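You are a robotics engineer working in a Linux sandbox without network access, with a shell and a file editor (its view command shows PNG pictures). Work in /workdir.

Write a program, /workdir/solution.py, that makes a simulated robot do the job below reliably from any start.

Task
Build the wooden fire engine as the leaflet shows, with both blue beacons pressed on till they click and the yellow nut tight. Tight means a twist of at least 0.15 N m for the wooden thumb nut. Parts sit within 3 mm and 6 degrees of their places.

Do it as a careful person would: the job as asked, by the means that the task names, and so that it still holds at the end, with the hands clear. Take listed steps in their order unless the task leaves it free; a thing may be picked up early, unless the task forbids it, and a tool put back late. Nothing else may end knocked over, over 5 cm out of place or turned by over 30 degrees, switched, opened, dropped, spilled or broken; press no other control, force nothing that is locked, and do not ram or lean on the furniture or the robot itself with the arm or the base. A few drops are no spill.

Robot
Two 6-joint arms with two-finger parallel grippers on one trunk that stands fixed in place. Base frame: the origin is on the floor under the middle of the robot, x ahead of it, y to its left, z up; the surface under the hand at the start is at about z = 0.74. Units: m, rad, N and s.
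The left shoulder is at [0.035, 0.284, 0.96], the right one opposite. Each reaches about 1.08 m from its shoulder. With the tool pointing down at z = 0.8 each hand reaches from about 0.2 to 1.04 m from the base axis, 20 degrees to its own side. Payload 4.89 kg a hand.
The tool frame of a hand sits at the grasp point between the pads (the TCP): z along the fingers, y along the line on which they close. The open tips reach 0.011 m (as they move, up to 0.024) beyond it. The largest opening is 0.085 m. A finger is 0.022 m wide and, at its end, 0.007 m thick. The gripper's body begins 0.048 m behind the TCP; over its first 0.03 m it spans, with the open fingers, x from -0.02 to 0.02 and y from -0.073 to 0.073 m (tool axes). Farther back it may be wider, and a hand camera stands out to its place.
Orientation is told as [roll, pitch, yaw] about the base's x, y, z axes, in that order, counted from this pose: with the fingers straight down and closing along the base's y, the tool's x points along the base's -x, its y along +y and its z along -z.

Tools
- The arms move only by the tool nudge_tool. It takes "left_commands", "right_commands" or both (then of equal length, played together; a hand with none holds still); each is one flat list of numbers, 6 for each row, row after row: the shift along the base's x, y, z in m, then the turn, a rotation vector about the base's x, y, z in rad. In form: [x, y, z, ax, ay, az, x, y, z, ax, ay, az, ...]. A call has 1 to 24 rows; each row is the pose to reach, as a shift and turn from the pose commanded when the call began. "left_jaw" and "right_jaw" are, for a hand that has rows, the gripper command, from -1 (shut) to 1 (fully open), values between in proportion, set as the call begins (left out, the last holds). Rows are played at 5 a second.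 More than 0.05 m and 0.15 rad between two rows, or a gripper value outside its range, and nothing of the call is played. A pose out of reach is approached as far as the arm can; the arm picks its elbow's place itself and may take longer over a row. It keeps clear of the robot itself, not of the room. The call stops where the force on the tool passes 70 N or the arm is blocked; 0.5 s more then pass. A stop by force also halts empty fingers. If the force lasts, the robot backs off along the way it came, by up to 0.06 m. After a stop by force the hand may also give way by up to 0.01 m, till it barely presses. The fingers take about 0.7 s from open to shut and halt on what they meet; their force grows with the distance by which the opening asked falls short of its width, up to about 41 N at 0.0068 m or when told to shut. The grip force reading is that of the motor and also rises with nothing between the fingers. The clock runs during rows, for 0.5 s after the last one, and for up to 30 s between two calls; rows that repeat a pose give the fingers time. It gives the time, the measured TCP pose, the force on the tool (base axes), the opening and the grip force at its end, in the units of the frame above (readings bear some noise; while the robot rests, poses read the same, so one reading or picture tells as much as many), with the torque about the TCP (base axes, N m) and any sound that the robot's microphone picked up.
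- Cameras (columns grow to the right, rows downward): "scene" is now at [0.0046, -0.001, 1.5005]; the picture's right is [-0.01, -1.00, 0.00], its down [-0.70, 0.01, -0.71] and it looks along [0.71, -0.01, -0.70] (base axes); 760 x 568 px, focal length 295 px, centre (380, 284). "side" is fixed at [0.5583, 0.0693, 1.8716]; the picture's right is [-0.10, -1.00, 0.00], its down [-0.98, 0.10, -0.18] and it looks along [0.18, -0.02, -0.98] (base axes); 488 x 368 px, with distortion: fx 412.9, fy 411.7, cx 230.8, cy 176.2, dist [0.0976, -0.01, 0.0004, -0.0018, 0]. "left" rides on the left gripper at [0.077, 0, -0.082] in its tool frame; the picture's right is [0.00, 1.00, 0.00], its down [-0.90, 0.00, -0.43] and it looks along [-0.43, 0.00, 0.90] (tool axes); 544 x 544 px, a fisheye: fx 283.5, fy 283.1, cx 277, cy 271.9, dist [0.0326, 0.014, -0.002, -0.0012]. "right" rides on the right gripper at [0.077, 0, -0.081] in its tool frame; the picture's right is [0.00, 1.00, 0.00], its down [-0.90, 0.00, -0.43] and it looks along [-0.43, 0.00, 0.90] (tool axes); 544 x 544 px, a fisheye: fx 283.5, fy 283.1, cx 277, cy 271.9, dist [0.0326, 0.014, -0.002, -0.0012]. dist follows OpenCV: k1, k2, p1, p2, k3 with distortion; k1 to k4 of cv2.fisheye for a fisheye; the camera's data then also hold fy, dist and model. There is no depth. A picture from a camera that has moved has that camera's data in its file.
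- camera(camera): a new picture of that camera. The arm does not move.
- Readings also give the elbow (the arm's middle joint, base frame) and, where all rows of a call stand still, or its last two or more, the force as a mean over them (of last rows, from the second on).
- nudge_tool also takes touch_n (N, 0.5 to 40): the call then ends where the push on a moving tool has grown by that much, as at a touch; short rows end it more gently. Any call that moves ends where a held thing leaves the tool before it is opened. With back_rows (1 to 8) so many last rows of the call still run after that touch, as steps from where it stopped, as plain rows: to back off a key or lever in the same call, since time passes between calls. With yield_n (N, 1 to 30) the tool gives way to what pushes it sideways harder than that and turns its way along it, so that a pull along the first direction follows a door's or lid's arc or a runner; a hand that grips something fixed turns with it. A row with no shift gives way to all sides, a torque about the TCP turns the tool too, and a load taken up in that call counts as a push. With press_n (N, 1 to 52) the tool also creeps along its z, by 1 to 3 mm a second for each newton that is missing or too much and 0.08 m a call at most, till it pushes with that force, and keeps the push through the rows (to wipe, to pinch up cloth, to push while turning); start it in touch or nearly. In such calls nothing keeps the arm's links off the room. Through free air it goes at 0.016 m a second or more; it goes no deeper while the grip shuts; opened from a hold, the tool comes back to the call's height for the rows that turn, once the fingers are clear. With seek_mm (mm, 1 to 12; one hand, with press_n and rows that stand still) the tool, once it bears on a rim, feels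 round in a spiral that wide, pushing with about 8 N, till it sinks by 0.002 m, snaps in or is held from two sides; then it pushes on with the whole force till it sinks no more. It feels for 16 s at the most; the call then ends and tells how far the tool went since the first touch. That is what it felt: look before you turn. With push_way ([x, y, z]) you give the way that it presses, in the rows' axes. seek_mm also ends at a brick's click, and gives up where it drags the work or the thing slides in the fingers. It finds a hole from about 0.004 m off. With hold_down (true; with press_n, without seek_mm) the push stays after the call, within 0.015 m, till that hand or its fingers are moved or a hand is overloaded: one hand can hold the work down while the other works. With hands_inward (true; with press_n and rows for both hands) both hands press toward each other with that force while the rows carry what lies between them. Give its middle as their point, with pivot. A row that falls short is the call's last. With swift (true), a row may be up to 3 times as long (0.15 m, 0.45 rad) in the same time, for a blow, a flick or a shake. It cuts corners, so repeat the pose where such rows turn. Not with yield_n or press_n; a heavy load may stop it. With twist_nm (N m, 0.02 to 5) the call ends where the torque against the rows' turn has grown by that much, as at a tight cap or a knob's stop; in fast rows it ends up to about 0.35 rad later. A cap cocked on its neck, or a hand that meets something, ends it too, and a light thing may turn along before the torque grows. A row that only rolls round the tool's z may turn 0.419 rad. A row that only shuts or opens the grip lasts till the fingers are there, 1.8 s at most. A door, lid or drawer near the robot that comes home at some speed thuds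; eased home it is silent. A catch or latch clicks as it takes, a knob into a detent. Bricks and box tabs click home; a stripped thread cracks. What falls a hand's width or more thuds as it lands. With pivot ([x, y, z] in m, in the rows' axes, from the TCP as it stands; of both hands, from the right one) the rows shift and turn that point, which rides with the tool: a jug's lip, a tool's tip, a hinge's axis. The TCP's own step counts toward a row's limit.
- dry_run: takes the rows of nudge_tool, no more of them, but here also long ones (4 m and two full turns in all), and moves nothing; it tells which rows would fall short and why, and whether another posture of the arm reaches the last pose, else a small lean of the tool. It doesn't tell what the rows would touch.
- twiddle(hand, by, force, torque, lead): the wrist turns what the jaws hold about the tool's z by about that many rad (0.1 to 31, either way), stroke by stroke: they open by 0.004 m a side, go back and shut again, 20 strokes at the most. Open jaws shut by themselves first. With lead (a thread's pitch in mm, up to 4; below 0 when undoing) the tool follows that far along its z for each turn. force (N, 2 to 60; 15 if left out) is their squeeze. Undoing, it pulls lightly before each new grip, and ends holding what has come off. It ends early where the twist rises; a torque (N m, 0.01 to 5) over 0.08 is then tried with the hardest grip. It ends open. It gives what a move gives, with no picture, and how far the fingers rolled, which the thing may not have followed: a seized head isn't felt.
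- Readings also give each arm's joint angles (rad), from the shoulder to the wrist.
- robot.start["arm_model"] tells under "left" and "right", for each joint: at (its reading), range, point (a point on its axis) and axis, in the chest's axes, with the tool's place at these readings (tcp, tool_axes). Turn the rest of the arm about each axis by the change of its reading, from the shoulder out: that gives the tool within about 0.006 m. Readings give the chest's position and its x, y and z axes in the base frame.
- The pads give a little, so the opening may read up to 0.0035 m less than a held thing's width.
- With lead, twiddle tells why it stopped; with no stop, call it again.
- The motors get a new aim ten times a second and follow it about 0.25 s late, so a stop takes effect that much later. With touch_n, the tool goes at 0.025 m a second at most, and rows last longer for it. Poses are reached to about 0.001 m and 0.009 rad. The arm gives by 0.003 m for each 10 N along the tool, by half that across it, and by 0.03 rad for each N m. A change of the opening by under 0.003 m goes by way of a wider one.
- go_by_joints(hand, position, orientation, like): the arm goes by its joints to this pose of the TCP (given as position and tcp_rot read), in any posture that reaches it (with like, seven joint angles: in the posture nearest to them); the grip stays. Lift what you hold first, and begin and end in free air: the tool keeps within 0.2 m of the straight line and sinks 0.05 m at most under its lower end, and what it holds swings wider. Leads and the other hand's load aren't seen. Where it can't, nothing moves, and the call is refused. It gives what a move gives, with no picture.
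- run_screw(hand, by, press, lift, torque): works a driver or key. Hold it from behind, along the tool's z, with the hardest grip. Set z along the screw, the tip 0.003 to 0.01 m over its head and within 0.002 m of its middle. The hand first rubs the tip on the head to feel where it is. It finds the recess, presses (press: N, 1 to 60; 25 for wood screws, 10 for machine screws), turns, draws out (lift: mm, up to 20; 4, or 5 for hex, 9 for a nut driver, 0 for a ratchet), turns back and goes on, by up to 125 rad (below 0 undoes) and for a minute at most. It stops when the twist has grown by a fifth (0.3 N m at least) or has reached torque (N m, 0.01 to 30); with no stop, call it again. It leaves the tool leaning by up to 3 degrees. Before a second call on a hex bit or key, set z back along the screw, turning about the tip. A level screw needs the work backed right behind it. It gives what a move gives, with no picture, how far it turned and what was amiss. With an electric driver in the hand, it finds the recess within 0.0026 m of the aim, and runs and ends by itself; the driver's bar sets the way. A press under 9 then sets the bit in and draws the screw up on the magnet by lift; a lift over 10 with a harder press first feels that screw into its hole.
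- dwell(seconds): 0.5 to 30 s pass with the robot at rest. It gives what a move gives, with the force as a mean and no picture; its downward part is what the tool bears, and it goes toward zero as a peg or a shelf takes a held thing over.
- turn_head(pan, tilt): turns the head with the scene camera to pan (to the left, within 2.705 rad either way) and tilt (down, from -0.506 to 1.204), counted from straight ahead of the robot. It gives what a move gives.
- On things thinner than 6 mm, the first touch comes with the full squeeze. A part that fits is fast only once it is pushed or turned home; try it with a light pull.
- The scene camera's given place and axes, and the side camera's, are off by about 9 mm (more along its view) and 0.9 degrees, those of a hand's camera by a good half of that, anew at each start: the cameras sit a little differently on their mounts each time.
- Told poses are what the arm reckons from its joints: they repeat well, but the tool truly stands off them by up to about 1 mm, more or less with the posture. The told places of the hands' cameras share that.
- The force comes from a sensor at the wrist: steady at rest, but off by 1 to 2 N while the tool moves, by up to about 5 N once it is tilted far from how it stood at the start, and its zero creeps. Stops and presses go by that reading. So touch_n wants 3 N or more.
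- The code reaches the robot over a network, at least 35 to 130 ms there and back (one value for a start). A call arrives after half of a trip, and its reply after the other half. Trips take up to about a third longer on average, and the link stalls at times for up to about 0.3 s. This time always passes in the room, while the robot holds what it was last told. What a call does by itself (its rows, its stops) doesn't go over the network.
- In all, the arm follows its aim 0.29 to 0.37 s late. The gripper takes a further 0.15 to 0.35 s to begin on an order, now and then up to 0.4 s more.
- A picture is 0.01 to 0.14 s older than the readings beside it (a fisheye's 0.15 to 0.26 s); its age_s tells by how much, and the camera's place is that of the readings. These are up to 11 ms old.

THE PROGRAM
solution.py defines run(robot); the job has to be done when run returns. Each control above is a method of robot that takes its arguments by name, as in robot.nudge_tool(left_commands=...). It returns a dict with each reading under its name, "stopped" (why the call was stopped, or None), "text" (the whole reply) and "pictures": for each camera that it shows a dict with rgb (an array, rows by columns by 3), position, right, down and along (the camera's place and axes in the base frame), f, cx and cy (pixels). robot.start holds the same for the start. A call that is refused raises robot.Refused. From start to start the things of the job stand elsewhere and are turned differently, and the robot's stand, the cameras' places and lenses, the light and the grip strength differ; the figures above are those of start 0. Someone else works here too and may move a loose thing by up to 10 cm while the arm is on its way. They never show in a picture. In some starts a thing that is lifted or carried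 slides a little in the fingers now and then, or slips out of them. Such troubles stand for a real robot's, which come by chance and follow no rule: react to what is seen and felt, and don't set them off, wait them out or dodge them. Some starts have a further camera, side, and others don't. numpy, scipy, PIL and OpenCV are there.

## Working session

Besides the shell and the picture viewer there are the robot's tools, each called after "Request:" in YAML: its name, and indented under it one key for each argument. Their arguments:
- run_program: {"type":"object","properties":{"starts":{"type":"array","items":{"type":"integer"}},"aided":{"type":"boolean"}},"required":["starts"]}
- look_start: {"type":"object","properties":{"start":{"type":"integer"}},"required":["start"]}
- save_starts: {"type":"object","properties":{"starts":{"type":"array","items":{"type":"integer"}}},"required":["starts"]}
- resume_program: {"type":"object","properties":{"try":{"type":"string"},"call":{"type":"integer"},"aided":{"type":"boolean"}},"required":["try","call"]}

Start 0 reads:
clock: 0.0
left_position: [0.5249, 0.1972, 1.089]
left_tcp_rot: [0.0, 0.0, -0.002]
left_contact_force: [0.0, 0.0, 0.0]
left_ft_torque: [0.0, 0.0, 0.0]
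left_width: 0.0853
left_gripper_force: 0.1
left_joint angles: [0.183, 0.023, 0.0, 1.686, 1.707, 1.571, 0.183]
left_elbow: [0.0679, 0.4109, 1.3849]
right_position: [0.577, -0.278, 1.0894]
right_tcp_rot: [0.0, -0.002, 0.004]
right_contact_force: [0.0, 0.0, 0.0]
right_ft_torque: [0.0, 0.0, 0.0]
right_width: 0.0853
right_gripper_force: 0.1
right_joint angles: [0.016, 0.072, 0.0, 1.634, 1.707, 1.571, 0.012]
right_elbow: [0.09, -0.4129, 1.384]
chest position: [-0.0001, -0.0002, 0.96]
chest axes: [[1.0, -0.0004, 0.0], [0.0004, 1.0, 0.0], [0.0, 0.0, 1.0]]
head pan, tilt: [-0.01, 0.78]
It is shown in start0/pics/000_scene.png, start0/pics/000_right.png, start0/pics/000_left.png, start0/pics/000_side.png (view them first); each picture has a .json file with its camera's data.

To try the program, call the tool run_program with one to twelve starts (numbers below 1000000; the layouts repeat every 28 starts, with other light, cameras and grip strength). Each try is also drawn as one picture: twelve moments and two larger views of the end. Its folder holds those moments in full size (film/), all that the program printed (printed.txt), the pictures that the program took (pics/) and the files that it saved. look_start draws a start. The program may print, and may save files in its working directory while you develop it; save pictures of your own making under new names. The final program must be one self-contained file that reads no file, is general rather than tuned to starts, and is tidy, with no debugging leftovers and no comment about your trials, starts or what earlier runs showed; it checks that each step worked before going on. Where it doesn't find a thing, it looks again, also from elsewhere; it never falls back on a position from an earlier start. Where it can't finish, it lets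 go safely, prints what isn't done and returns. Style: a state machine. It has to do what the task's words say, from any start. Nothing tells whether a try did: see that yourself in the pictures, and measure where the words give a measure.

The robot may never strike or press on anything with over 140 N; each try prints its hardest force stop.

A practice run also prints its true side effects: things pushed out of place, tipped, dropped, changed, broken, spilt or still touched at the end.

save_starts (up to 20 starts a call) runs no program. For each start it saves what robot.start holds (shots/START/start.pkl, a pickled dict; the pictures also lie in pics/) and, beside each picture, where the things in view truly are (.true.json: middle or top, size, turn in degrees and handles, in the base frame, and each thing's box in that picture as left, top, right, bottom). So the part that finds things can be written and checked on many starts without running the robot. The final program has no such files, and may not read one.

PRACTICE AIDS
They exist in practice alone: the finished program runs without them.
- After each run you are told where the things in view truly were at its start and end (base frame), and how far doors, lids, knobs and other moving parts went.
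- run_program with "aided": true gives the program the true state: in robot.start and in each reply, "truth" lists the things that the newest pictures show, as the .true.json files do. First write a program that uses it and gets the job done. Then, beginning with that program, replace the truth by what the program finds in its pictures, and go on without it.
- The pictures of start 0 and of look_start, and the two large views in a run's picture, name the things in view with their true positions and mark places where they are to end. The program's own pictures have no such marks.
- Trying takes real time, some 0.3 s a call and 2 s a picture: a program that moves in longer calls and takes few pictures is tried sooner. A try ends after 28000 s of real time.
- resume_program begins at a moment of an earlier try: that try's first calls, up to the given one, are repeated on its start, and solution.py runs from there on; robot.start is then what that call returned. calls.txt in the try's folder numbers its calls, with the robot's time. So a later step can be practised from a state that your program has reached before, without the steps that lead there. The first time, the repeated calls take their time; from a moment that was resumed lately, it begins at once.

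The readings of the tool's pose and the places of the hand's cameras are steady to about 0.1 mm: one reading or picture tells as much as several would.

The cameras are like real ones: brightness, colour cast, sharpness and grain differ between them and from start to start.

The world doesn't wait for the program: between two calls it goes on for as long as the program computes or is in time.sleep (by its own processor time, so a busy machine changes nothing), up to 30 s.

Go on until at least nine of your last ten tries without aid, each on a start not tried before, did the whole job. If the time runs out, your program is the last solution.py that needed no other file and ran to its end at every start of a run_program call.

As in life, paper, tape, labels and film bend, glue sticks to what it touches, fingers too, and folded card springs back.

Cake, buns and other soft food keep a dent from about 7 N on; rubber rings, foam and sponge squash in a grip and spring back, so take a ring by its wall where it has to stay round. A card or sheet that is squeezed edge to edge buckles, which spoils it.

```bash
cd /workdir; ls -laR . | head -50; cat start0/pics/*.json; nproc; free -g; python3 -c "import cv2, scipy, numpy; print(cv2.__version__, scipy.__version__, numpy.__version__)"
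```

```text
.:
total 16
drwxr-xr-x  4 agent agent 4096 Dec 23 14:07 .
drwxr-xr-x 22 root  root  4096 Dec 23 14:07 ..
drwxr-xr-x  2 agent agent 4096 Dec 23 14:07 pics
drwxr-xr-x  3 agent agent 4096 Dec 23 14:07 start0

./pics:
total 8
drwxr-xr-x 2 agent agent 4096 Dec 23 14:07 .
drwxr-xr-x 4 agent agent 4096 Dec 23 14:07 ..

./start0:
total 12
drwxr-xr-x 3 agent agent 4096 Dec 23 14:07 .
drwxr-xr-x 4 agent agent 4096 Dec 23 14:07 ..
drwxr-xr-x 2 agent agent 4096 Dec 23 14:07 pics

./start0/pics:
total 1628
drwxr-xr-x 2 agent agent   4096 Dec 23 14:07 .
drwxr-xr-x 3 agent agent   4096 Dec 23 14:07 ..
-rw-r--r-- 1 agent agent    271 Jan  1  1970 000_left.json
-rw-r--r-- 1 agent agent 387803 Jan  1  1970 000_left.png
-rw-r--r-- 1 agent agent    269 Jan  1  1970 000_right.json
-rw-r--r-- 1 agent agent 422024 Jan  1  1970 000_right.png
-rw-r--r-- 1 agent agent    198 Jan  1  1970 000_scene.json
-rw-r--r-- 1 agent agent 558950 Jan  1  1970 000_scene.png
-rw-r--r-- 1 agent agent    276 Jan  1  1970 000_side.json
-rw-r--r-- 1 agent agent 263469 Jan  1  1970 000_side.png
{"position": [0.4487, 0.1976, 1.1712], "right": [0.0018, 1.0, 0.0003], "down": [0.9031, -0.0017, 0.4294], "along": [0.4294, -0.0005, -0.9031], "f": 283.5, "cx": 277.0, "cy": 271.9, "fy": 283.1, "dist": [0.0326, 0.014, -0.002, -0.0012], "model": "fisheye", "age_s": 0.197}{"position": [0.5014, -0.2777, 1.1709], "right": [-0.0022, 1.0, -0.0001], "down": [0.902, 0.002, 0.4317], "along": [0.4317, 0.0009, -0.902], "f": 283.5, "cx": 277.0, "cy": 271.9, "fy": 283.1, "dist": [0.0326, 0.014, -0.002, -0.0012], "model": "fisheye", "age_s": 0.242}{"position": [0.0046, -0.001, 1.5005], "right": [-0.011, -0.9999, 0.0], "down": [-0.7035, 0.0078, -0.7107], "along": [0.7107, -0.0078, -0.7035], "f": 295.0, "cx": 380.0, "cy": 284.0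, "age_s": 0.037}{"position": [0.5583, 0.0693, 1.8716], "right": [-0.0979, -0.9952, 0.0], "down": [-0.9787, 0.0963, -0.1811], "along": [0.1802, -0.0177, -0.9835], "f": 412.9, "cx": 230.8, "cy": 176.2, "fy": 411.7, "dist": [0.0976, -0.01, 0.0004, -0.0018, 0], "model": "radial", "age_s": 0.037}2
               total        used        free      shared  buff/cache   available
Mem:               3           0           3           0           0           3
Swap:              0           0           0
4.12.0 1.16.1 2.3.5
```

View /workdir/start0/pics/000_scene.png

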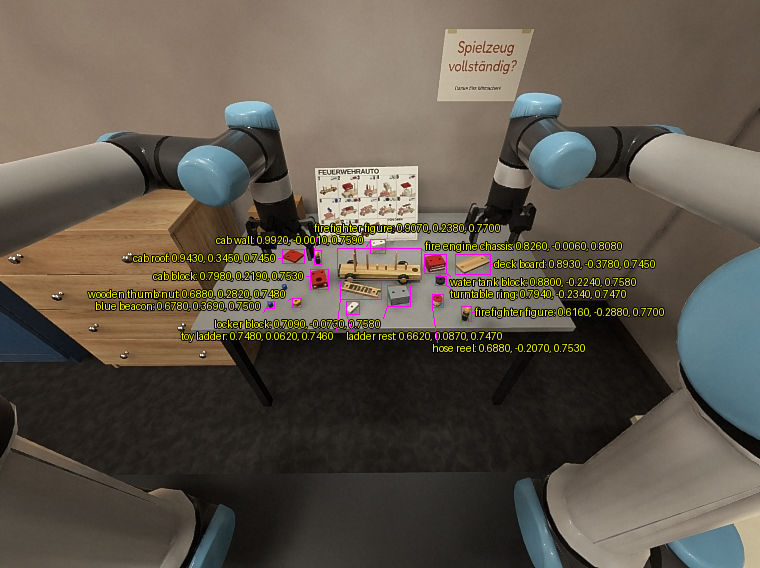

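View /workdir/start0/pics/000_right.png

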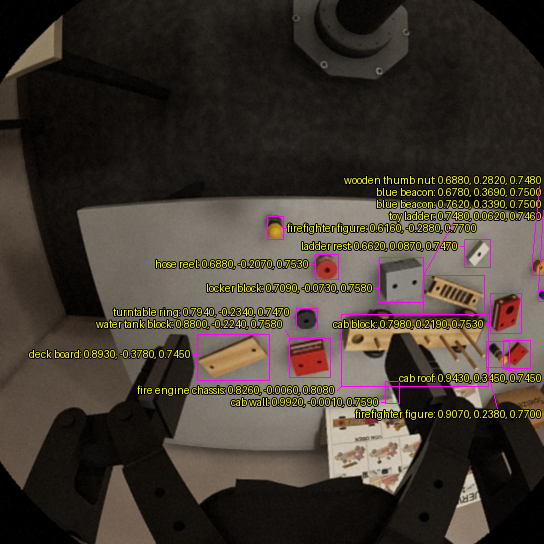

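View /workdir/start0/pics/000_left.png

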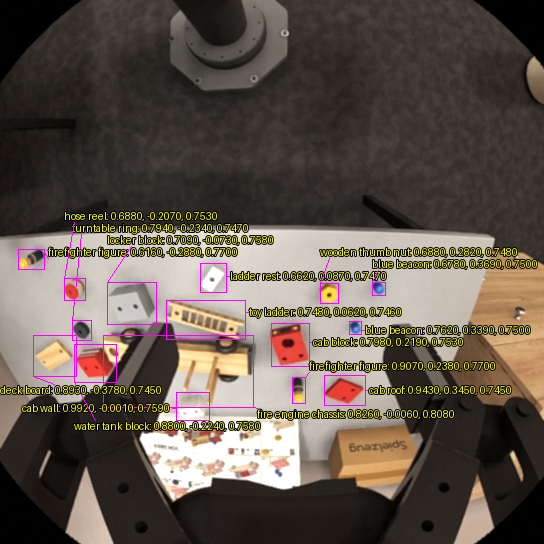

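View /workdir/start0/pics/000_side.png

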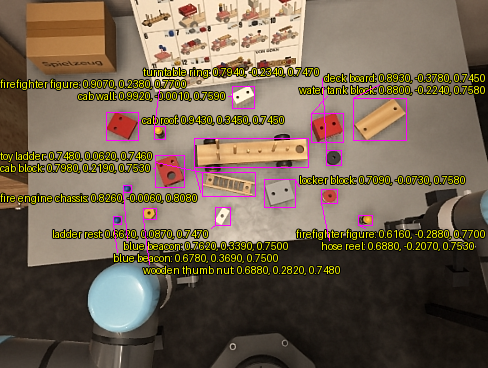

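Request:
save_starts:
  starts: [0,1,2,3,4,5,6,7,8,9,10,11,12,13,14,15,16,17,18,19]

```text
shots/0: start.pkl, pics/000_scene.true.json, pics/000_right.true.json, pics/000_left.true.json, pics/000_side.true.json
shots/1: start.pkl, pics/000_scene.true.json, pics/000_right.true.json, pics/000_left.true.json, pics/000_side.true.json
shots/2: start.pkl, pics/000_scene.true.json, pics/000_right.true.json, pics/000_left.true.json, pics/000_side.true.json
shots/3: start.pkl, pics/000_scene.true.json, pics/000_right.true.json, pics/000_left.true.json, pics/000_side.true.json
shots/4: start.pkl, pics/000_scene.true.json, pics/000_right.true.json, pics/000_left.true.json, pics/000_side.true.json
shots/5: start.pkl, pics/000_scene.true.json, pics/000_right.true.json, pics/000_left.true.json, pics/000_side.true.json
shots/6: start.pkl, pics/000_scene.true.json, pics/000_right.true.json, pics/000_left.true.json, pics/000_side.true.json
shots/7: start.pkl, pics/000_scene.true.json, pics/000_right.true.json, pics/000_left.true.json, pics/000_side.true.json
shots/8: start.pkl, pics/000_scene.true.json, pics/000_right.true.json, pics/000_left.true.json, pics/000_side.true.json
shots/9: start.pkl, pics/000_scene.true.json, pics/000_right.true.json, pics/000_left.true.json, pics/000_side.true.json
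shots/10: start.pkl, pics/000_scene.true.json, pics/000_right.true.json, pics/000_left.true.json, pics/000_side.true.json
shots/11: start.pkl, pics/000_scene.true.json, pics/000_right.true.json, pics/000_left.true.json, pics/000_side.true.json
shots/12: start.pkl, pics/000_scene.true.json, pics/000_right.true.json, pics/000_left.true.json, pics/000_side.true.json
shots/13: start.pkl, pics/000_scene.true.json, pics/000_right.true.json, pics/000_left.true.json, pics/000_side.true.json
shots/14: start.pkl, pics/000_scene.true.json, pics/000_right.true.json, pics/000_left.true.json, pics/000_side.true.json
shots/15: start.pkl, pics/000_scene.true.json, pics/000_right.true.json, pics/000_left.true.json, pics/000_side.true.json
shots/16: start.pkl, pics/000_scene.true.json, pics/000_right.true.json, pics/000_left.true.json, pics/000_side.true.json
shots/17: start.pkl, pics/000_scene.true.json, pics/000_right.true.json, pics/000_left.true.json, pics/000_side.true.json
shots/18: start.pkl, pics/000_scene.true.json, pics/000_right.true.json, pics/000_left.true.json, pics/000_side.true.json
shots/19: start.pkl, pics/000_scene.true.json, pics/000_right.true.json, pics/000_left.true.json, pics/000_side.true.json
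```

Request:
save_starts:
  starts: [20,21,22,23,24,25,26,27]

```text
shots/20: start.pkl, pics/000_scene.true.json, pics/000_right.true.json, pics/000_left.true.json, pics/000_side.true.json
shots/21: start.pkl, pics/000_scene.true.json, pics/000_right.true.json, pics/000_left.true.json, pics/000_side.true.json
shots/22: start.pkl, pics/000_scene.true.json, pics/000_right.true.json, pics/000_left.true.json, pics/000_side.true.json
shots/23: start.pkl, pics/000_scene.true.json, pics/000_right.true.json, pics/000_left.true.json, pics/000_side.true.json
shots/24: start.pkl, pics/000_scene.true.json, pics/000_right.true.json, pics/000_left.true.json, pics/000_side.true.json
shots/25: start.pkl, pics/000_scene.true.json, pics/000_right.true.json, pics/000_left.true.json, pics/000_side.true.json
shots/26: start.pkl, pics/000_scene.true.json, pics/000_right.true.json, pics/000_left.true.json, pics/000_side.true.json
shots/27: start.pkl, pics/000_scene.true.json, pics/000_right.true.json, pics/000_left.true.json, pics/000_side.true.json
```

```bash
cd /workdir; ls shots shots/0 shots/0/pics; cat shots/0/pics/000_scene.true.json; python3 -c "
import pickle
d=pickle.load(open('shots/0/start.pkl','rb'))
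for k,v in d.items():
    if k=='pictures':
        for c,p in v.items(): print(c,{a:(b if a!='rgb' else b.shape) for a,b in p.items()})
    else: print(k,repr(v))
"
```

```text
shots:
0
1
10
11
12
13
14
15
16
17
18
19
2
20
21
22
23
24
25
26
27
3
4
5
6
7
8
9

shots/0:
pics
start.pkl

shots/0/pics:
000_left.json
000_left.png
000_left.true.json
000_right.json
000_right.png
000_right.true.json
000_scene.json
000_scene.png
000_scene.true.json
000_side.json
000_side.png
000_side.true.json
{"time_s": 0.0, "things": [{"name": "fire engine chassis", "centre": [0.826, -0.006, 0.808], "size": [0.307, 0.06, 0.105], "yaw": -92.0, "tilt": 0, "foot_top_z": [0.756, 0.861], "box": [337, 248, 421, 279]}, {"name": "cab block", "centre": [0.798, 0.219, 0.753], "size": [0.072, 0.056, 0.026], "yaw": 16.0, "tilt": 0, "foot_top_z": [0.74, 0.766], "box": [310, 269, 328, 289]}, {"name": "cab wall", "centre": [0.992, -0.001, 0.759], "size": [0.032, 0.056, 0.038], "yaw": 22.0, "tilt": 0, "foot_top_z": [0.74, 0.778], "box": [370, 239, 385, 253]}, {"name": "cab roof", "centre": [0.943, 0.345, 0.745], "size": [0.068, 0.056, 0.011], "yaw": 60.0, "tilt": 0, "foot_top_z": [0.74, 0.751], "box": [282, 249, 304, 263]}, {"name": "firefighter figure", "centre": [0.907, 0.238, 0.77], "size": [0.022, 0.022, 0.061], "yaw": -180.0, "tilt": 0, "foot_top_z": [0.74, 0.801], "box": [314, 250, 321, 264]}, {"name": "firefighter figure", "centre": [0.616, -0.288, 0.77], "size": [0.022, 0.022, 0.061], "yaw": -145.0, "tilt": 0, "foot_top_z": [0.74, 0.801], "box": [461, 306, 471, 321]}, {"name": "water tank block", "centre": [0.88, -0.224, 0.758], "size": [0.066, 0.056, 0.036], "yaw": 104.0, "tilt": 0, "foot_top_z": [0.74, 0.776], "box": [424, 254, 446, 273]}, {"name": "locker block", "centre": [0.709, -0.073, 0.758], "size":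 [0.066, 0.056, 0.036], "yaw": 101.0, "tilt": 0, "foot_top_z": [0.74, 0.776], "box": [387, 285, 410, 306]}, {"name": "deck board", "centre": [0.893, -0.378, 0.745], "size": [0.134, 0.056, 0.01], "yaw": 119.0, "tilt": 0, "foot_top_z": [0.74, 0.75], "box": [455, 254, 490, 274]}, {"name": "ladder rest", "centre": [0.662, 0.087, 0.747], "size": [0.022, 0.044, 0.014], "yaw": 54.0, "tilt": 0, "foot_top_z": [0.74, 0.754], "box": [346, 301, 359, 314]}, {"name": "turntable ring", "centre": [0.794, -0.234, 0.747], "size": [0.038, 0.038, 0.014], "yaw": 156.0, "tilt": 0, "foot_top_z": [0.74, 0.754], "box": [435, 276, 446, 285]}, {"name": "toy ladder", "centre": [0.748, 0.062, 0.746], "size": [0.142, 0.038, 0.012], "yaw": -107.0, "tilt": 0, "foot_top_z": [0.74, 0.752], "box": [340, 281, 381, 299]}, {"name": "hose reel", "centre": [0.688, -0.207, 0.753], "size": [0.034, 0.034, 0.026], "yaw": -169.0, "tilt": 0, "foot_top_z": [0.74, 0.766], "box": [432, 294, 443, 307]}, {"name": "blue beacon", "centre": [0.762, 0.339, 0.75], "size": [0.018, 0.018, 0.021], "yaw": 82.0, "tilt": 0, "foot_top_z": [0.74, 0.761]}, {"name": "blue beacon", "centre": [0.678, 0.369, 0.75], "size": [0.018, 0.018, 0.021], "yaw": -94.0, "tilt": 0, "foot_top_z": [0.74, 0.761], "box": [267, 301, 274, 308]}, {"name": "wooden thumb nut", "centre": [0.688, 0.282, 0.748], "size": [0.028, 0.032, 0.016], "yaw": 163.0, "tilt": 0, "foot_top_z": [0.74, 0.756], "box": [292, 298, 301, 307]}]}stopped None
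text 'clock: 0.0\nleft_position: [0.5249, 0.1972, 1.089]\nleft_tcp_rot: [0.0, 0.0, -0.002]\nleft_contact_force: [0.0, 0.0, 0.0]\nleft_ft_torque: [0.0, 0.0, 0.0]\nleft_width: 0.0853\nleft_gripper_force: 0.1\nleft_joint angles: [0.183, 0.023, 0.0, 1.686, 1.707, 1.571, 0.183]\nleft_elbow: [0.0679, 0.4109, 1.3849]\nright_position: [0.577, -0.278, 1.0894]\nright_tcp_rot: [0.0, -0.002, 0.004]\nright_contact_force: [0.0, 0.0, 0.0]\nright_ft_torque: [0.0, 0.0, 0.0]\nright_width: 0.0853\nright_gripper_force: 0.1\nright_joint angles: [0.016, 0.072, 0.0, 1.634, 1.707, 1.571, 0.012]\nright_elbow: [0.09, -0.4129, 1.384]\nchest position: [-0.0001, -0.0002, 0.96]\nchest axes: [[1.0, -0.0004, 0.0], [0.0004, 1.0, 0.0], [0.0, 0.0, 1.0]]\nhead pan, tilt: [-0.01, 0.78]'
clock 0.0
left_position [0.5249, 0.1972, 1.089]
left_tcp_rot [0.0, 0.0, -0.002]
left_contact_force [0.0, 0.0, 0.0]
left_ft_torque [0.0, 0.0, 0.0]
left_width 0.0853
left_gripper_force 0.1
left_joint angles [0.183, 0.023, 0.0, 1.686, 1.707, 1.571, 0.183]
left_elbow [0.0679, 0.4109, 1.3849]
right_position [0.577, -0.278, 1.0894]
right_tcp_rot [0.0, -0.002, 0.004]
right_contact_force [0.0, 0.0, 0.0]
right_ft_torque [0.0, 0.0, 0.0]
right_width 0.0853
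right_gripper_force 0.1
right_joint angles [0.016, 0.072, 0.0, 1.634, 1.707, 1.571, 0.012]
right_elbow [0.09, -0.4129, 1.384]
chest position [-0.0001, -0.0002, 0.96]
chest axes [[1.0, -0.0004, 0.0], [0.0004, 1.0, 0.0], [0.0, 0.0, 1.0]]
head pan, tilt [-0.01, 0.78]
scene {'position': array([ 4.6000e-03, -1.0000e-03,  1.5005e+00]), 'right': array([-0.011 , -0.9999,  0.    ]), 'down': array([-0.7035,  0.0078, -0.7107]), 'along': array([ 0.7107, -0.0078, -0.7035]), 'f': 295.0, 'cx': 380.0, 'cy': 284.0, 'age_s': 0.037, 'rgb': (568, 760, 3)}
right {'position': array([ 0.5014, -0.2777,  1.1709]), 'right': array([-2.2e-03,  1.0e+00, -1.0e-04]), 'down': array([0.902 , 0.002 , 0.4317]), 'along': array([ 4.317e-01,  9.000e-04, -9.020e-01]), 'f': 283.5, 'cx': 277.0, 'cy': 271.9, 'fy': 283.1, 'dist': array([ 0.0326,  0.014 , -0.002 , -0.0012]), 'model': 'fisheye', 'age_s': 0.242, 'rgb': (544, 544, 3)}
left {'position': array([0.4487, 0.1976, 1.1712]), 'right': array([1.8e-03, 1.0e+00, 3.0e-04]), 'down': array([ 0.9031, -0.0017,  0.4294]), 'along': array([ 4.294e-01, -5.000e-04, -9.031e-01]), 'f': 283.5, 'cx': 277.0, 'cy': 271.9, 'fy': 283.1, 'dist': array([ 0.0326,  0.014 , -0.002 , -0.0012]), 'model': 'fisheye', 'age_s': 0.197, 'rgb': (544, 544, 3)}
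side {'position': array([0.5583, 0.0693, 1.8716]), 'right': array([-0.0979, -0.9952,  0.    ]), 'down': array([-0.9787,  0.0963, -0.1811]), 'along': array([ 0.1802, -0.0177, -0.9835]), 'f': 412.9, 'cx': 230.8, 'cy': 176.2, 'fy': 411.7, 'dist': array([ 0.0976, -0.01  ,  0.0004, -0.0018,  0.    ]), 'model': 'radial', 'age_s': 0.037, 'rgb': (368, 488, 3)}
arm_model {'left': {'at': [0.18361, 0.02234, 0.0, 1.68599, 1.70763, 1.57045, 0.18309], 'range': [[-2.96706, 2.96706], [-1.65806, 1.95477], [0.0, 0.0], [0.03491, 2.86234], [-1.15192, 4.76475], [-2.96706, 2.96706], [-3.05433, 3.05433]], 'point': [[0.06, 0.42, 0.0], [0.0348, 0.2843, 0.0], [0.0348, 0.2843, 0.0], [0.0681, 0.4114, 0.4249], [0.4498, 0.3405, 0.3711], [0.4266, 0.2156, 0.3711], [0.5249, 0.1974, 0.2711]], 'axis': [[0.0, 0.0, -1.0], [0.1825, 0.9832, 0.0], [0.0, 0.0, 0.0], [0.1825, 0.9832, 0.0], [-0.1825, -0.9832, 0.0], [0.9832, -0.1825, -0.0007], [0.0007, 0.0002, 1.0]], 'slides': [False, False, False, False, False, False, False], 'tcp': [0.5248, 0.1973, 0.129], 'tool_axes': [[-1.0, 0.0005, 0.0007], [0.0005, 1.0, -0.0002], [-0.0007, -0.0002, -1.0]]}, 'right': {'at': [0.01606, 0.07156, 0.0, 1.63328, 1.70676, 1.57132, 0.01274], 'range': [[-2.96706, 2.96706], [-1.65806, 1.95477], [0.0, 0.0], [0.03491, 2.86234], [-1.15192, 4.76475], [-2.96706, 2.96706], [-3.05433, 3.05433]], 'point': [[0.06, -0.42, 0.0], [0.0578, -0.282, 0.0], [0.0578, -0.282, 0.0], [0.0903, -0.4125, 0.4239], [0.4787, -0.4062, 0.3715], [0.4766, -0.2793, 0.3715], [0.5768, -0.2777, 0.2717]], 'axis': [[0.0, 0.0, 1.0], [-0.0161, 0.9999, 0.0], [0.0, 0.0, 0.0], [-0.0161, 0.9999, 0.0], [0.0161, -0.9999, 0.0], [-0.9999, -0.0161, -0.002], [0.002, -0.0006, -1.0]], 'slides': [False, False, False, False, False, False, False], 'tcp': [0.5771, -0.2778, 0.1297], 'tool_axes':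 [[-1.0, -0.0034, -0.002], [-0.0034, 1.0, -0.0006], [0.002, -0.0006, -1.0]]}}
```

```bash
cd /workdir; mkdir -p dev; cat > dev/layouts.py <<'E'
import json,pickle,numpy as np
import cv2
ims=[]
for s in range(28):
    T={}
    for c in ['scene','side','left','right']:
        try: d=json.load(open(f'shots/{s}/pics/000_{c}.true.json'))
        except: continue
        for t in d['things']: T[(t['name'],tuple(t['centre']))]=t
    st=pickle.load(open(f'shots/{s}/start.pkl','rb'))
    ch=[t for t in T.values() if 'chassis' in t['name']][0]
    C=np.array([t['centre'] for t in T.values()])
    print(s,len(T),ch['centre'],ch['yaw'],ch['size'],ch['foot_top_z'],'x',C[:,0].min(),C[:,0].max(),'y',C[:,1].min(),C[:,1].max(),'tilt',max(t['tilt'] for t in T.values()),st['chest position'],st['left_position'],st['right_position'],st['head pan, tilt'], set(t['foot_top_z'][0] for t in T.values()))
    im=np.full((300,480,3),255,np.uint8)
    for t in T.values():
        a=np.radians(t['yaw']);R=np.array([[np.cos(a),-np.sin(a)],[np.sin(a),np.cos(a)]])
        P=np.array([[1,1],[1,-1],[-1,-1],[-1,1]])*np.array(t['size'][:2])/2@R.T+t['centre'][:2]
        f=lambda P:np.c_[240-P[:,1]*450,300-(P[:,0]-0.5)*450].astype(np.int32)
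        cv2.polylines(im,[f(P)],True,(0,0,0))
        cv2.putText(im,t['name'][:6],tuple(f(np.array([t['centre'][:2]]))[0].tolist()),0,0.3,(0,0,255))
    cv2.putText(im,str(s),(5,20),0,0.7,(255,0,0));cv2.rectangle(im,(0,0),(479,299),(0,0,0))
    ims.append(im)
cv2.imwrite('dev/lay.png',np.vstack([np.hstack(ims[i*4:i*4+4]) for i in range(7)]))
sz={}
for s in range(28):
    d=json.load(open(f'shots/{s}/pics/000_side.true.json'))
    for t in d['things']: sz.setdefault(t['name'],set()).add(tuple(t['size']))
print(sz)
E
python3 dev/layouts.py
```

```text
0 16 [0.826, -0.006, 0.808] -92.0 [0.307, 0.06, 0.105] [0.756, 0.861] x 0.616 0.992 y -0.378 0.369 tilt 0 [-0.0001, -0.0002, 0.96] [0.5249, 0.1972, 1.089] [0.577, -0.278, 1.0894] [-0.01, 0.78] {0.756, 0.74}
1 16 [0.865, 0.08, 0.808] -90.0 [0.307, 0.06, 0.105] [0.756, 0.861] x 0.67 1.035 y -0.279 0.545 tilt 0 [0.0, 0.0001, 0.9601] [0.6084, 0.4597, 1.0898] [0.5568, -0.065, 1.0649] [0.122, 0.744] {0.756, 0.74}
2 16 [0.865, -0.119, 0.808] -90.0 [0.307, 0.06, 0.105] [0.756, 0.861] x 0.653 0.991 y -0.486 0.327 tilt 0 [0.0, 0.0001, 0.9601] [0.6083, 0.1935, 1.008] [0.5277, -0.1894, 1.0646] [0.04, 0.705] {0.756, 0.74}
3 16 [0.865, -0.119, 0.808] -90.0 [0.307, 0.06, 0.105] [0.756, 0.861] x 0.63 0.981 y -0.595 0.337 tilt 0 [0.0, 0.0001, 0.96] [0.6809, 0.2309, 1.0434] [0.5552, -0.3611, 1.044] [-0.14, 0.764] {0.756, 0.74}
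4 16 [0.871, 0.044, 0.808] -90.0 [0.307, 0.06, 0.105] [0.756, 0.861] x 0.665 1.031 y -0.365 0.509 tilt 0 [-0.0001, -0.0002, 0.9598] [0.6732, 0.433, 1.0618] [0.5392, -0.1526, 1.0091] [0.016, 0.754] {0.756, 0.74}
5 16 [0.865, -0.12, 0.808] -90.0 [0.307, 0.06, 0.105] [0.756, 0.861] x 0.651 1.039 y -0.389 0.267 tilt 0 [-0.0001, -0.0, 0.96] [0.5961, 0.2313, 1.0961] [0.6352, -0.217, 1.0403] [-0.103, 0.757] {0.756, 0.74}
6 16 [0.865, -0.12, 0.808] -90.0 [0.307, 0.06, 0.105] [0.756, 0.861] x 0.644 1.014 y -0.54 0.255 tilt 0 [-0.0, 0.0001, 0.9598] [0.6319, 0.1818, 1.0429] [0.6048, -0.2739, 1.0008] [-0.3, 0.658] {0.756, 0.74}
7 16 [0.865, 0.031, 0.808] -90.0 [0.307, 0.06, 0.105] [0.756, 0.861] x 0.674 1.034 y -0.296 0.483 tilt 0 [0.0001, -0.0, 0.96] [0.6621, 0.3675, 1.0094] [0.5242, -0.197, 1.0884] [0.007, 0.754] {0.756, 0.74}
8 16 [0.865, 0.08, 0.808] -90.0 [0.307, 0.06, 0.105] [0.756, 0.861] x 0.645 0.994 y -0.355 0.546 tilt 0 [0.0, 0.0001, 0.96] [0.5182, 0.2998, 1.1005] [0.5449, -0.1295, 1.081] [0.12, 0.757] {0.756, 0.74}
9 16 [0.865, 0.08, 0.808] -90.0 [0.307, 0.06, 0.105] [0.756, 0.861] x 0.706 0.971 y -0.29 0.484 tilt 0 [0.0001, -0.0, 0.9602] [0.5397, 0.4724, 1.0625] [0.5449, -0.1309, 1.0912] [0.07, 0.742] {0.756, 0.74}
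10 16 [0.865, -0.12, 0.808] -90.0 [0.307, 0.06, 0.105] [0.756, 0.861] x 0.651 0.955 y -0.58 0.358 tilt 0 [0.0001, -0.0001, 0.9599] [0.593, 0.2261, 1.1078] [0.5951, -0.3222, 1.0179] [-0.143, 0.752] {0.756, 0.74}
11 16 [0.888, -0.131, 0.808] -100.0 [0.307, 0.06, 0.105] [0.756, 0.861] x 0.648 0.977 y -0.561 0.386 tilt 0 [0.0001, 0.0, 0.9601] [0.6661, 0.1418, 1.0171] [0.5154, -0.2205, 1.0884] [-0.188, 0.613] {0.756, 0.74}
12 16 [0.865, -0.02, 0.808] -90.0 [0.307, 0.06, 0.105] [0.756, 0.861] x 0.634 1.077 y -0.41 0.379 tilt 0 [-0.0003, -0.0001, 0.9601] [0.6581, 0.2097, 1.0506] [0.6793, -0.2883, 1.0233] [-0.051, 0.749] {0.756, 0.74}
13 16 [0.865, -0.02, 0.808] -90.0 [0.307, 0.06, 0.105] [0.756, 0.861] x 0.664 0.946 y -0.335 0.401 tilt 0 [0.0001, -0.0001, 0.96] [0.631, 0.2885, 1.0004] [0.577, -0.298, 1.0763] [0.035, 0.763] {0.756, 0.74}
14 16 [0.872, -0.14, 0.808] -99.0 [0.307, 0.06, 0.105] [0.756, 0.861] x 0.701 1.031 y -0.459 0.389 tilt 0 [0.0, 0.0001, 0.96] [0.6632, 0.2309, 1.0147] [0.7058, -0.3648, 1.0104] [-0.072, 0.737] {0.756, 0.74}
15 16 [0.865, 0.03, 0.808] -90.0 [0.307, 0.06, 0.105] [0.756, 0.861] x 0.633 1.068 y -0.389 0.398 tilt 0 [-0.0001, 0.0001, 0.9601] [0.5479, 0.3244, 1.0618] [0.6144, -0.145, 1.0183] [0.052, 0.766] {0.756, 0.74}
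16 16 [0.865, 0.03, 0.808] -90.0 [0.307, 0.06, 0.105] [0.756, 0.861] x 0.663 0.986 y -0.387 0.374 tilt 0 [0.0001, -0.0, 0.9599] [0.5211, 0.289, 1.0201] [0.6038, -0.2206, 1.015] [-0.068, 0.705] {0.756, 0.74}
17 16 [0.829, 0.035, 0.808] -96.0 [0.307, 0.06, 0.105] [0.756, 0.861] x 0.65 1.009 y -0.288 0.539 tilt 0 [-0.0001, -0.0, 0.9601] [0.5462, 0.3361, 1.0335] [0.5328, -0.1733, 1.0262] [0.026, 0.77] {0.756, 0.74}
18 16 [0.894, -0.106, 0.808] -95.0 [0.307, 0.06, 0.105] [0.756, 0.861] x 0.624 1.003 y -0.506 0.327 tilt 0 [-0.0001, 0.0001, 0.9598] [0.5233, 0.2014, 1.0496] [0.6162, -0.3075, 1.0966] [-0.035, 0.757] {0.756, 0.74}
19 16 [0.865, -0.12, 0.808] -90.0 [0.307, 0.06, 0.105] [0.756, 0.861] x 0.629 1.009 y -0.451 0.364 tilt 0 [-0.0002, -0.0001, 0.96] [0.6244, 0.2486, 1.0463] [0.6939, -0.3231, 1.0192] [-0.215, 0.66] {0.756, 0.74}
20 16 [0.865, -0.12, 0.808] -90.0 [0.307, 0.06, 0.105] [0.756, 0.861] x 0.696 1.054 y -0.534 0.25 tilt 0 [0.0, 0.0001, 0.9599] [0.6487, 0.2837, 1.0173] [0.6185, -0.3332, 0.9999] [-0.195, 0.771] {0.756, 0.74}
21 16 [0.865, -0.119, 0.808] -90.0 [0.307, 0.06, 0.105] [0.756, 0.861] x 0.642 0.958 y -0.527 0.303 tilt 0 [0.0002, -0.0001, 0.9599] [0.529, 0.1858, 1.0599] [0.6127, -0.3712, 1.0089] [-0.161, 0.778] {0.756, 0.74}
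22 16 [0.865, 0.03, 0.808] -90.0 [0.307, 0.06, 0.105] [0.756, 0.861] x 0.658 1.002 y -0.412 0.389 tilt 0 [-0.0001, -0.0001, 0.9603] [0.5226, 0.2954, 1.0826] [0.5378, -0.2634, 1.0636] [0.103, 0.735] {0.756, 0.74}
23 16 [0.863, 0.104, 0.808] -92.0 [0.307, 0.06, 0.105] [0.756, 0.861] x 0.611 0.987 y -0.256 0.438 tilt 0 [0.0, -0.0001, 0.9601] [0.5995, 0.375, 1.0031] [0.5484, -0.1154, 1.0776] [0.19, 0.679] {0.756, 0.74}
24 16 [0.84, -0.055, 0.808] -88.0 [0.307, 0.06, 0.105] [0.756, 0.861] x 0.633 1.024 y -0.433 0.443 tilt 0 [0.0, -0.0, 0.9601] [0.5976, 0.2606, 1.0734] [0.5146, -0.2228, 1.0806] [-0.106, 0.78] {0.756, 0.74}
25 16 [0.865, -0.07, 0.808] -90.0 [0.307, 0.06, 0.105] [0.756, 0.861] x 0.627 0.993 y -0.453 0.281 tilt 0 [0.0, 0.0001, 0.9599] [0.5393, 0.2625, 1.0815] [0.6356, -0.3081, 1.0318] [-0.12, 0.756] {0.756, 0.74}
26 16 [0.865, 0.03, 0.808] -90.0 [0.307, 0.06, 0.105] [0.756, 0.861] x 0.672 0.996 y -0.417 0.456 tilt 0 [0.0001, -0.0002, 0.9601] [0.6009, 0.3551, 1.0192] [0.6126, -0.1451, 1.0589] [0.033, 0.747] {0.756, 0.74}
27 16 [0.814, -0.041, 0.808] -75.0 [0.307, 0.06, 0.105] [0.756, 0.861] x 0.647 1.095 y -0.428 0.41 tilt 0 [-0.0, -0.0001, 0.9599] [0.6215, 0.2447, 1.0112] [0.6174, -0.3325, 1.0197] [-0.054, 0.723] {0.756, 0.74}
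{'fire engine chassis': {(0.307, 0.06, 0.105)}, 'cab block': {(0.072, 0.056, 0.026)}, 'cab wall': {(0.032, 0.056, 0.038)}, 'cab roof': {(0.068, 0.056, 0.011)}, 'firefighter figure': {(0.022, 0.022, 0.061)}, 'water tank block': {(0.066, 0.056, 0.036)}, 'locker block': {(0.066, 0.056, 0.036)}, 'deck board': {(0.134, 0.056, 0.01)}, 'ladder rest': {(0.022, 0.044, 0.014)}, 'turntable ring': {(0.038, 0.038, 0.014)}, 'toy ladder': {(0.142, 0.038, 0.012)}, 'hose reel': {(0.034, 0.034, 0.026)}, 'blue beacon': {(0.018, 0.018, 0.021)}, 'wooden thumb nut': {(0.028, 0.032, 0.016)}}
```

View /workdir/dev/lay.png

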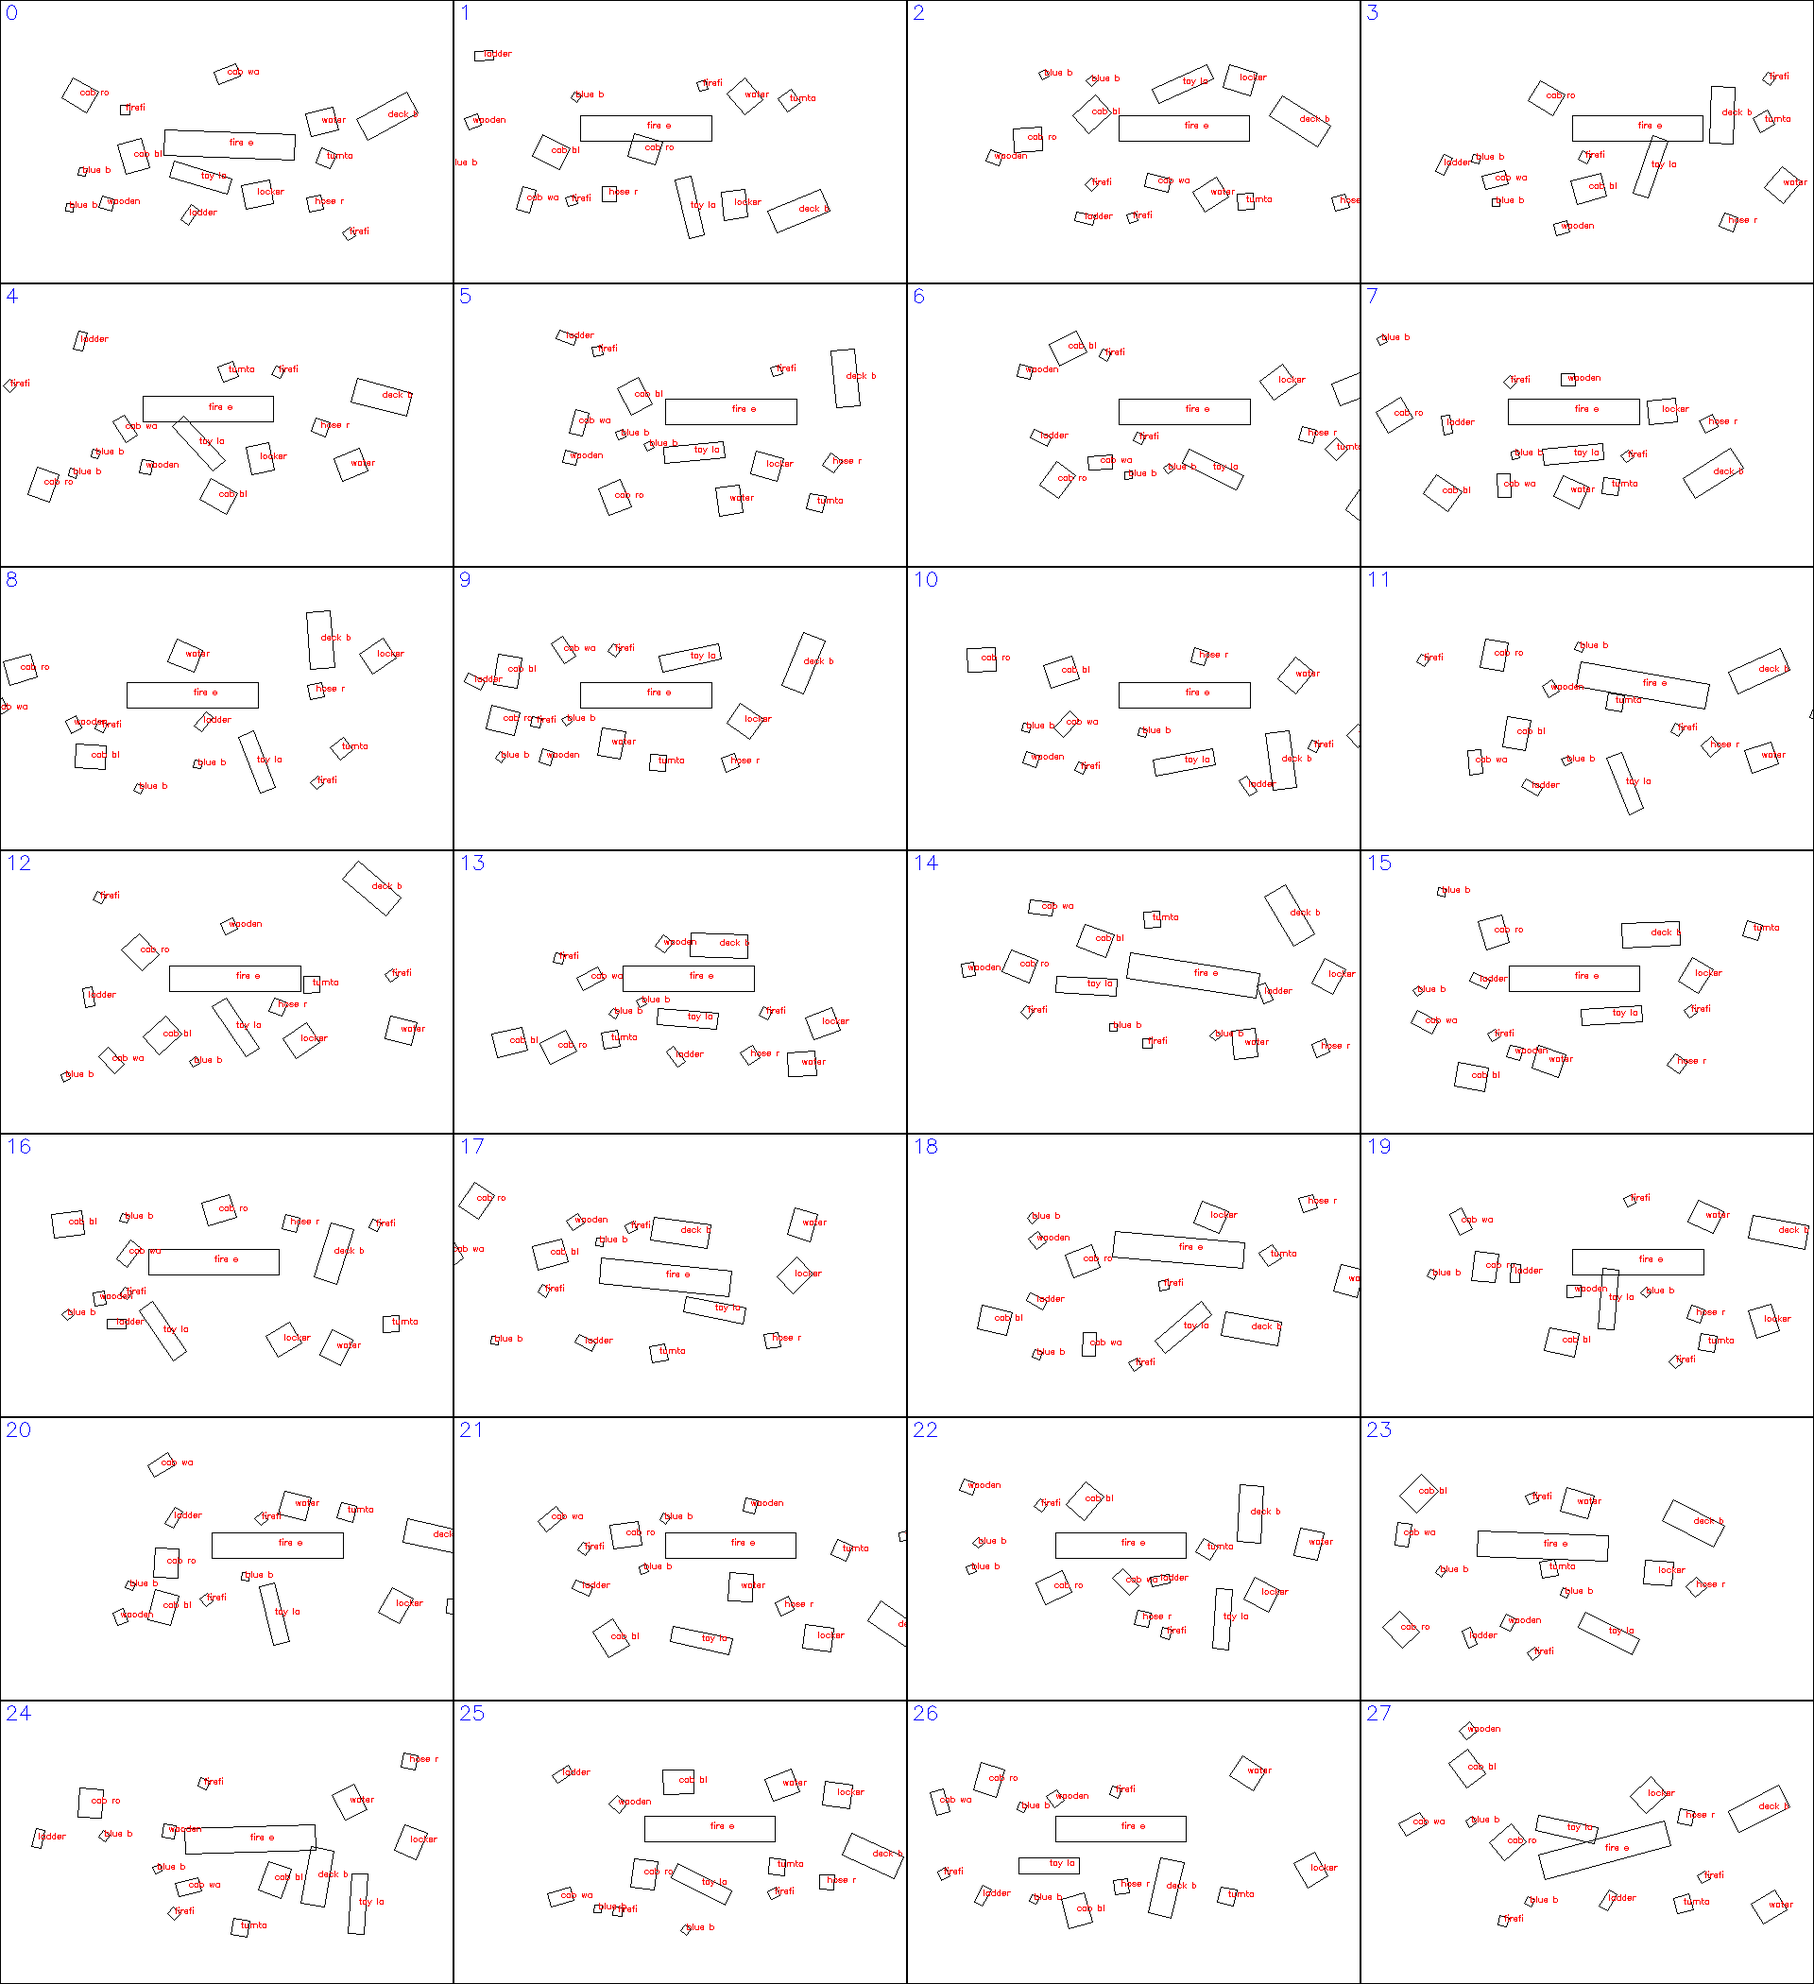

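```bash
cd /workdir; cat > dev/mont.py <<'E'
import pickle,numpy as np,cv2
ims=[]
for s in range(12):
    st=pickle.load(open(f'shots/{s}/start.pkl','rb'))
    print(s,{c:(p['rgb'].shape,p['f'],p['cx'],p['cy'],p.get('dist')) for c,p in st['pictures'].items() if c!='side'})
    im=st['pictures']['side']['rgb'][:,:,::-1].copy()
    im=cv2.resize(im,(488,368));cv2.putText(im,str(s),(5,20),0,0.7,(255,0,0))
    ims.append(im)
cv2.imwrite('dev/m.png',np.vstack([np.hstack(ims[i*4:i*4+4]) for i in range(3)]))
E
python3 dev/mont.py
```

```text
0 {'scene': ((568, 760, 3), 295.0, 380.0, 284.0, None), 'right': ((544, 544, 3), 283.5, 277.0, 271.9, array([ 0.0326,  0.014 , -0.002 , -0.0012])), 'left': ((544, 544, 3), 283.5, 277.0, 271.9, array([ 0.0326,  0.014 , -0.002 , -0.0012]))}
1 {'scene': ((568, 760, 3), 330.5, 380.0, 284.0, None), 'right': ((544, 544, 3), 283.5, 277.0, 271.9, array([ 0.0326,  0.014 , -0.002 , -0.0012])), 'left': ((544, 544, 3), 283.5, 277.0, 271.9, array([ 0.0326,  0.014 , -0.002 , -0.0012]))}
2 {'scene': ((568, 760, 3), 346.3, 380.0, 284.0, None), 'right': ((544, 544, 3), 283.5, 277.0, 271.9, array([ 0.0326,  0.014 , -0.002 , -0.0012])), 'left': ((544, 544, 3), 283.5, 277.0, 271.9, array([ 0.0326,  0.014 , -0.002 , -0.0012]))}
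3 {'scene': ((568, 760, 3), 340.1, 380.0, 284.0, None), 'right': ((544, 544, 3), 283.5, 277.0, 271.9, array([ 0.0326,  0.014 , -0.002 , -0.0012])), 'left': ((544, 544, 3), 283.5, 277.0, 271.9, array([ 0.0326,  0.014 , -0.002 , -0.0012]))}
4 {'scene': ((568, 760, 3), 337.0, 380.0, 284.0, None), 'right': ((544, 544, 3), 283.5, 277.0, 271.9, array([ 0.0326,  0.014 , -0.002 , -0.0012])), 'left': ((544, 544, 3), 283.5, 277.0, 271.9, array([ 0.0326,  0.014 , -0.002 , -0.0012]))}
5 {'scene': ((568, 760, 3), 369.9, 380.0, 284.0, None), 'right': ((544, 544, 3), 283.5, 277.0, 271.9, array([ 0.0326,  0.014 , -0.002 , -0.0012])), 'left': ((544, 544, 3), 283.5, 277.0, 271.9, array([ 0.0326,  0.014 , -0.002 , -0.0012]))}
6 {'scene': ((568, 760, 3), 393.2, 380.0, 284.0, None), 'right': ((544, 544, 3), 283.5, 277.0, 271.9, array([ 0.0326,  0.014 , -0.002 , -0.0012])), 'left': ((544, 544, 3), 283.5, 277.0, 271.9, array([ 0.0326,  0.014 , -0.002 , -0.0012]))}
7 {'scene': ((568, 760, 3), 369.2, 380.0, 284.0, None), 'right': ((544, 544, 3), 283.5, 277.0, 271.9, array([ 0.0326,  0.014 , -0.002 , -0.0012])), 'left': ((544, 544, 3), 283.5, 277.0, 271.9, array([ 0.0326,  0.014 , -0.002 , -0.0012]))}
8 {'scene': ((568, 760, 3), 307.4, 380.0, 284.0, None), 'right': ((544, 544, 3), 283.5, 277.0, 271.9, array([ 0.0326,  0.014 , -0.002 , -0.0012])), 'left': ((544, 544, 3), 283.5, 277.0, 271.9, array([ 0.0326,  0.014 , -0.002 , -0.0012]))}
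9 {'scene': ((568, 760, 3), 346.9, 380.0, 284.0, None), 'right': ((544, 544, 3), 283.5, 277.0, 271.9, array([ 0.0326,  0.014 , -0.002 , -0.0012])), 'left': ((544, 544, 3), 283.5, 277.0, 271.9, array([ 0.0326,  0.014 , -0.002 , -0.0012]))}
10 {'scene': ((568, 760, 3), 329.8, 380.0, 284.0, None), 'right': ((544, 544, 3), 283.5, 277.0, 271.9, array([ 0.0326,  0.014 , -0.002 , -0.0012])), 'left': ((544, 544, 3), 283.5, 277.0, 271.9, array([ 0.0326,  0.014 , -0.002 , -0.0012]))}
11 {'scene': ((568, 760, 3), 367.0, 380.0, 284.0, None), 'right': ((544, 544, 3), 283.5, 277.0, 271.9, array([ 0.0326,  0.014 , -0.002 , -0.0012])), 'left': ((544, 544, 3), 283.5, 277.0, 271.9, array([ 0.0326,  0.014 , -0.002 , -0.0012]))}
```

View /workdir/dev/m.png

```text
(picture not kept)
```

```bash
cd /workdir; cat > dev/lib0.py <<'E'
import numpy as np, pickle, cv2, time
from scipy.spatial.transform import Rotation as Rot
R0=np.diag([-1.,1.,-1.])
def ori(roll=0,pitch=0,yaw=0): return Rot.from_euler('xyz',[roll,pitch,yaw]).as_matrix()@R0
class Bot:
    def __init__(s,robot):
        s.r=robot; s.last=robot.start; s.shots=[]
        s.cmd={h:s.pose(h) for h in('left','right')}
    def pose(s,h): return np.array(s.last[h+'_position']),ori(*s.last[h+'_tcp_rot'])
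    def move(s,h,p,R=None,jaw=None,step=0.045,hold=1,verbose=True,**kw):
        p0,Ra=s.cmd[h]
        R=Ra if R is None else R
        d=np.array(p,float)-p0; rv=Rot.from_matrix(R@Ra.T).as_rotvec()
        n=max(1,int(np.ceil(max(np.linalg.norm(d)/step,np.linalg.norm(rv)/0.14))))
        done=0
        while done<n:
            k=min(24-hold,n-done)
            rows=[np.r_[d,rv]*(i+1)/n for i in range(k)]
            done+=k
            if done==n: rows+=[rows[-1]]*hold
            a={h+'_commands':[float(x) for x in np.ravel(rows)]}
            if jaw is not None: a[h+'_jaw']=float(jaw)
            s.last=s.r.nudge_tool(**a,**kw)
            if s.last['stopped']: break
        s.cmd[h]=(np.array(p,float),R) if not (s.last['stopped'] or 'press_n' in kw or 'yield_n' in kw) else s.pose(h)
        L=s.last
        if verbose: print('%.1f'%L['clock'],h,'aim',np.round(p,4),'got',L[h+'_position'],L[h+'_tcp_rot'],'F',L[h+'_contact_force'],'T',L[h+'_ft_torque'],'w',L[h+'_width'],L[h+'_gripper_force'],L['stopped'],list(L.get('pictures',{})))
        return L
    def look(s,c,tag=''):
        r=s.r.camera(camera=c)
        s.shots.append(dict(tag=tag,cam=c,pic=r['pictures'][c],last={k:v for k,v in s.last.items() if k!='pictures'},truth=r.get('truth')))
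        return r
    def save(s): pickle.dump(s.shots,open('shots.pkl','wb'))
CAM=np.array([0.077,0,-0.082])
E
cat > dev/e1.py <<'E'
def run(robot):
    b=Bot(robot)
    import os; print(os.getcwd(), os.listdir('.'), os.cpu_count())
    R=ori(0,-np.radians(32),0)
    n=np.array([-0.84,0,0.54]); up=np.array([0.54,0,0.84]); o=np.array([1.04,0.045,0.74])
    L=b.move('left',[0.85,0.2,1.09],R); print(L['text']); print(L.keys())
    first=True
    for v in (0.22,0.14,0.06):
        for y in (0.16,0.08,0,-0.08,-0.16):
            c=o+up*v+[0,y,0]+n*0.165
            b.move('left',c-R@CAM,R,hold=2)
            r=b.look('left','leaf')
            if first: print(r['text'],r.keys()); first=False
    b.move('left',[0.85,0.1,0.98],ori())
    for y in (0.1,0,-0.1):
        for x in (0.78,0.86):
            b.move('left',[x,y,0.89],ori(),hold=2); b.look('left','ch')
    b.save()
E
cat dev/lib0.py dev/e1.py > solution.py
```

```text
(no output)
```

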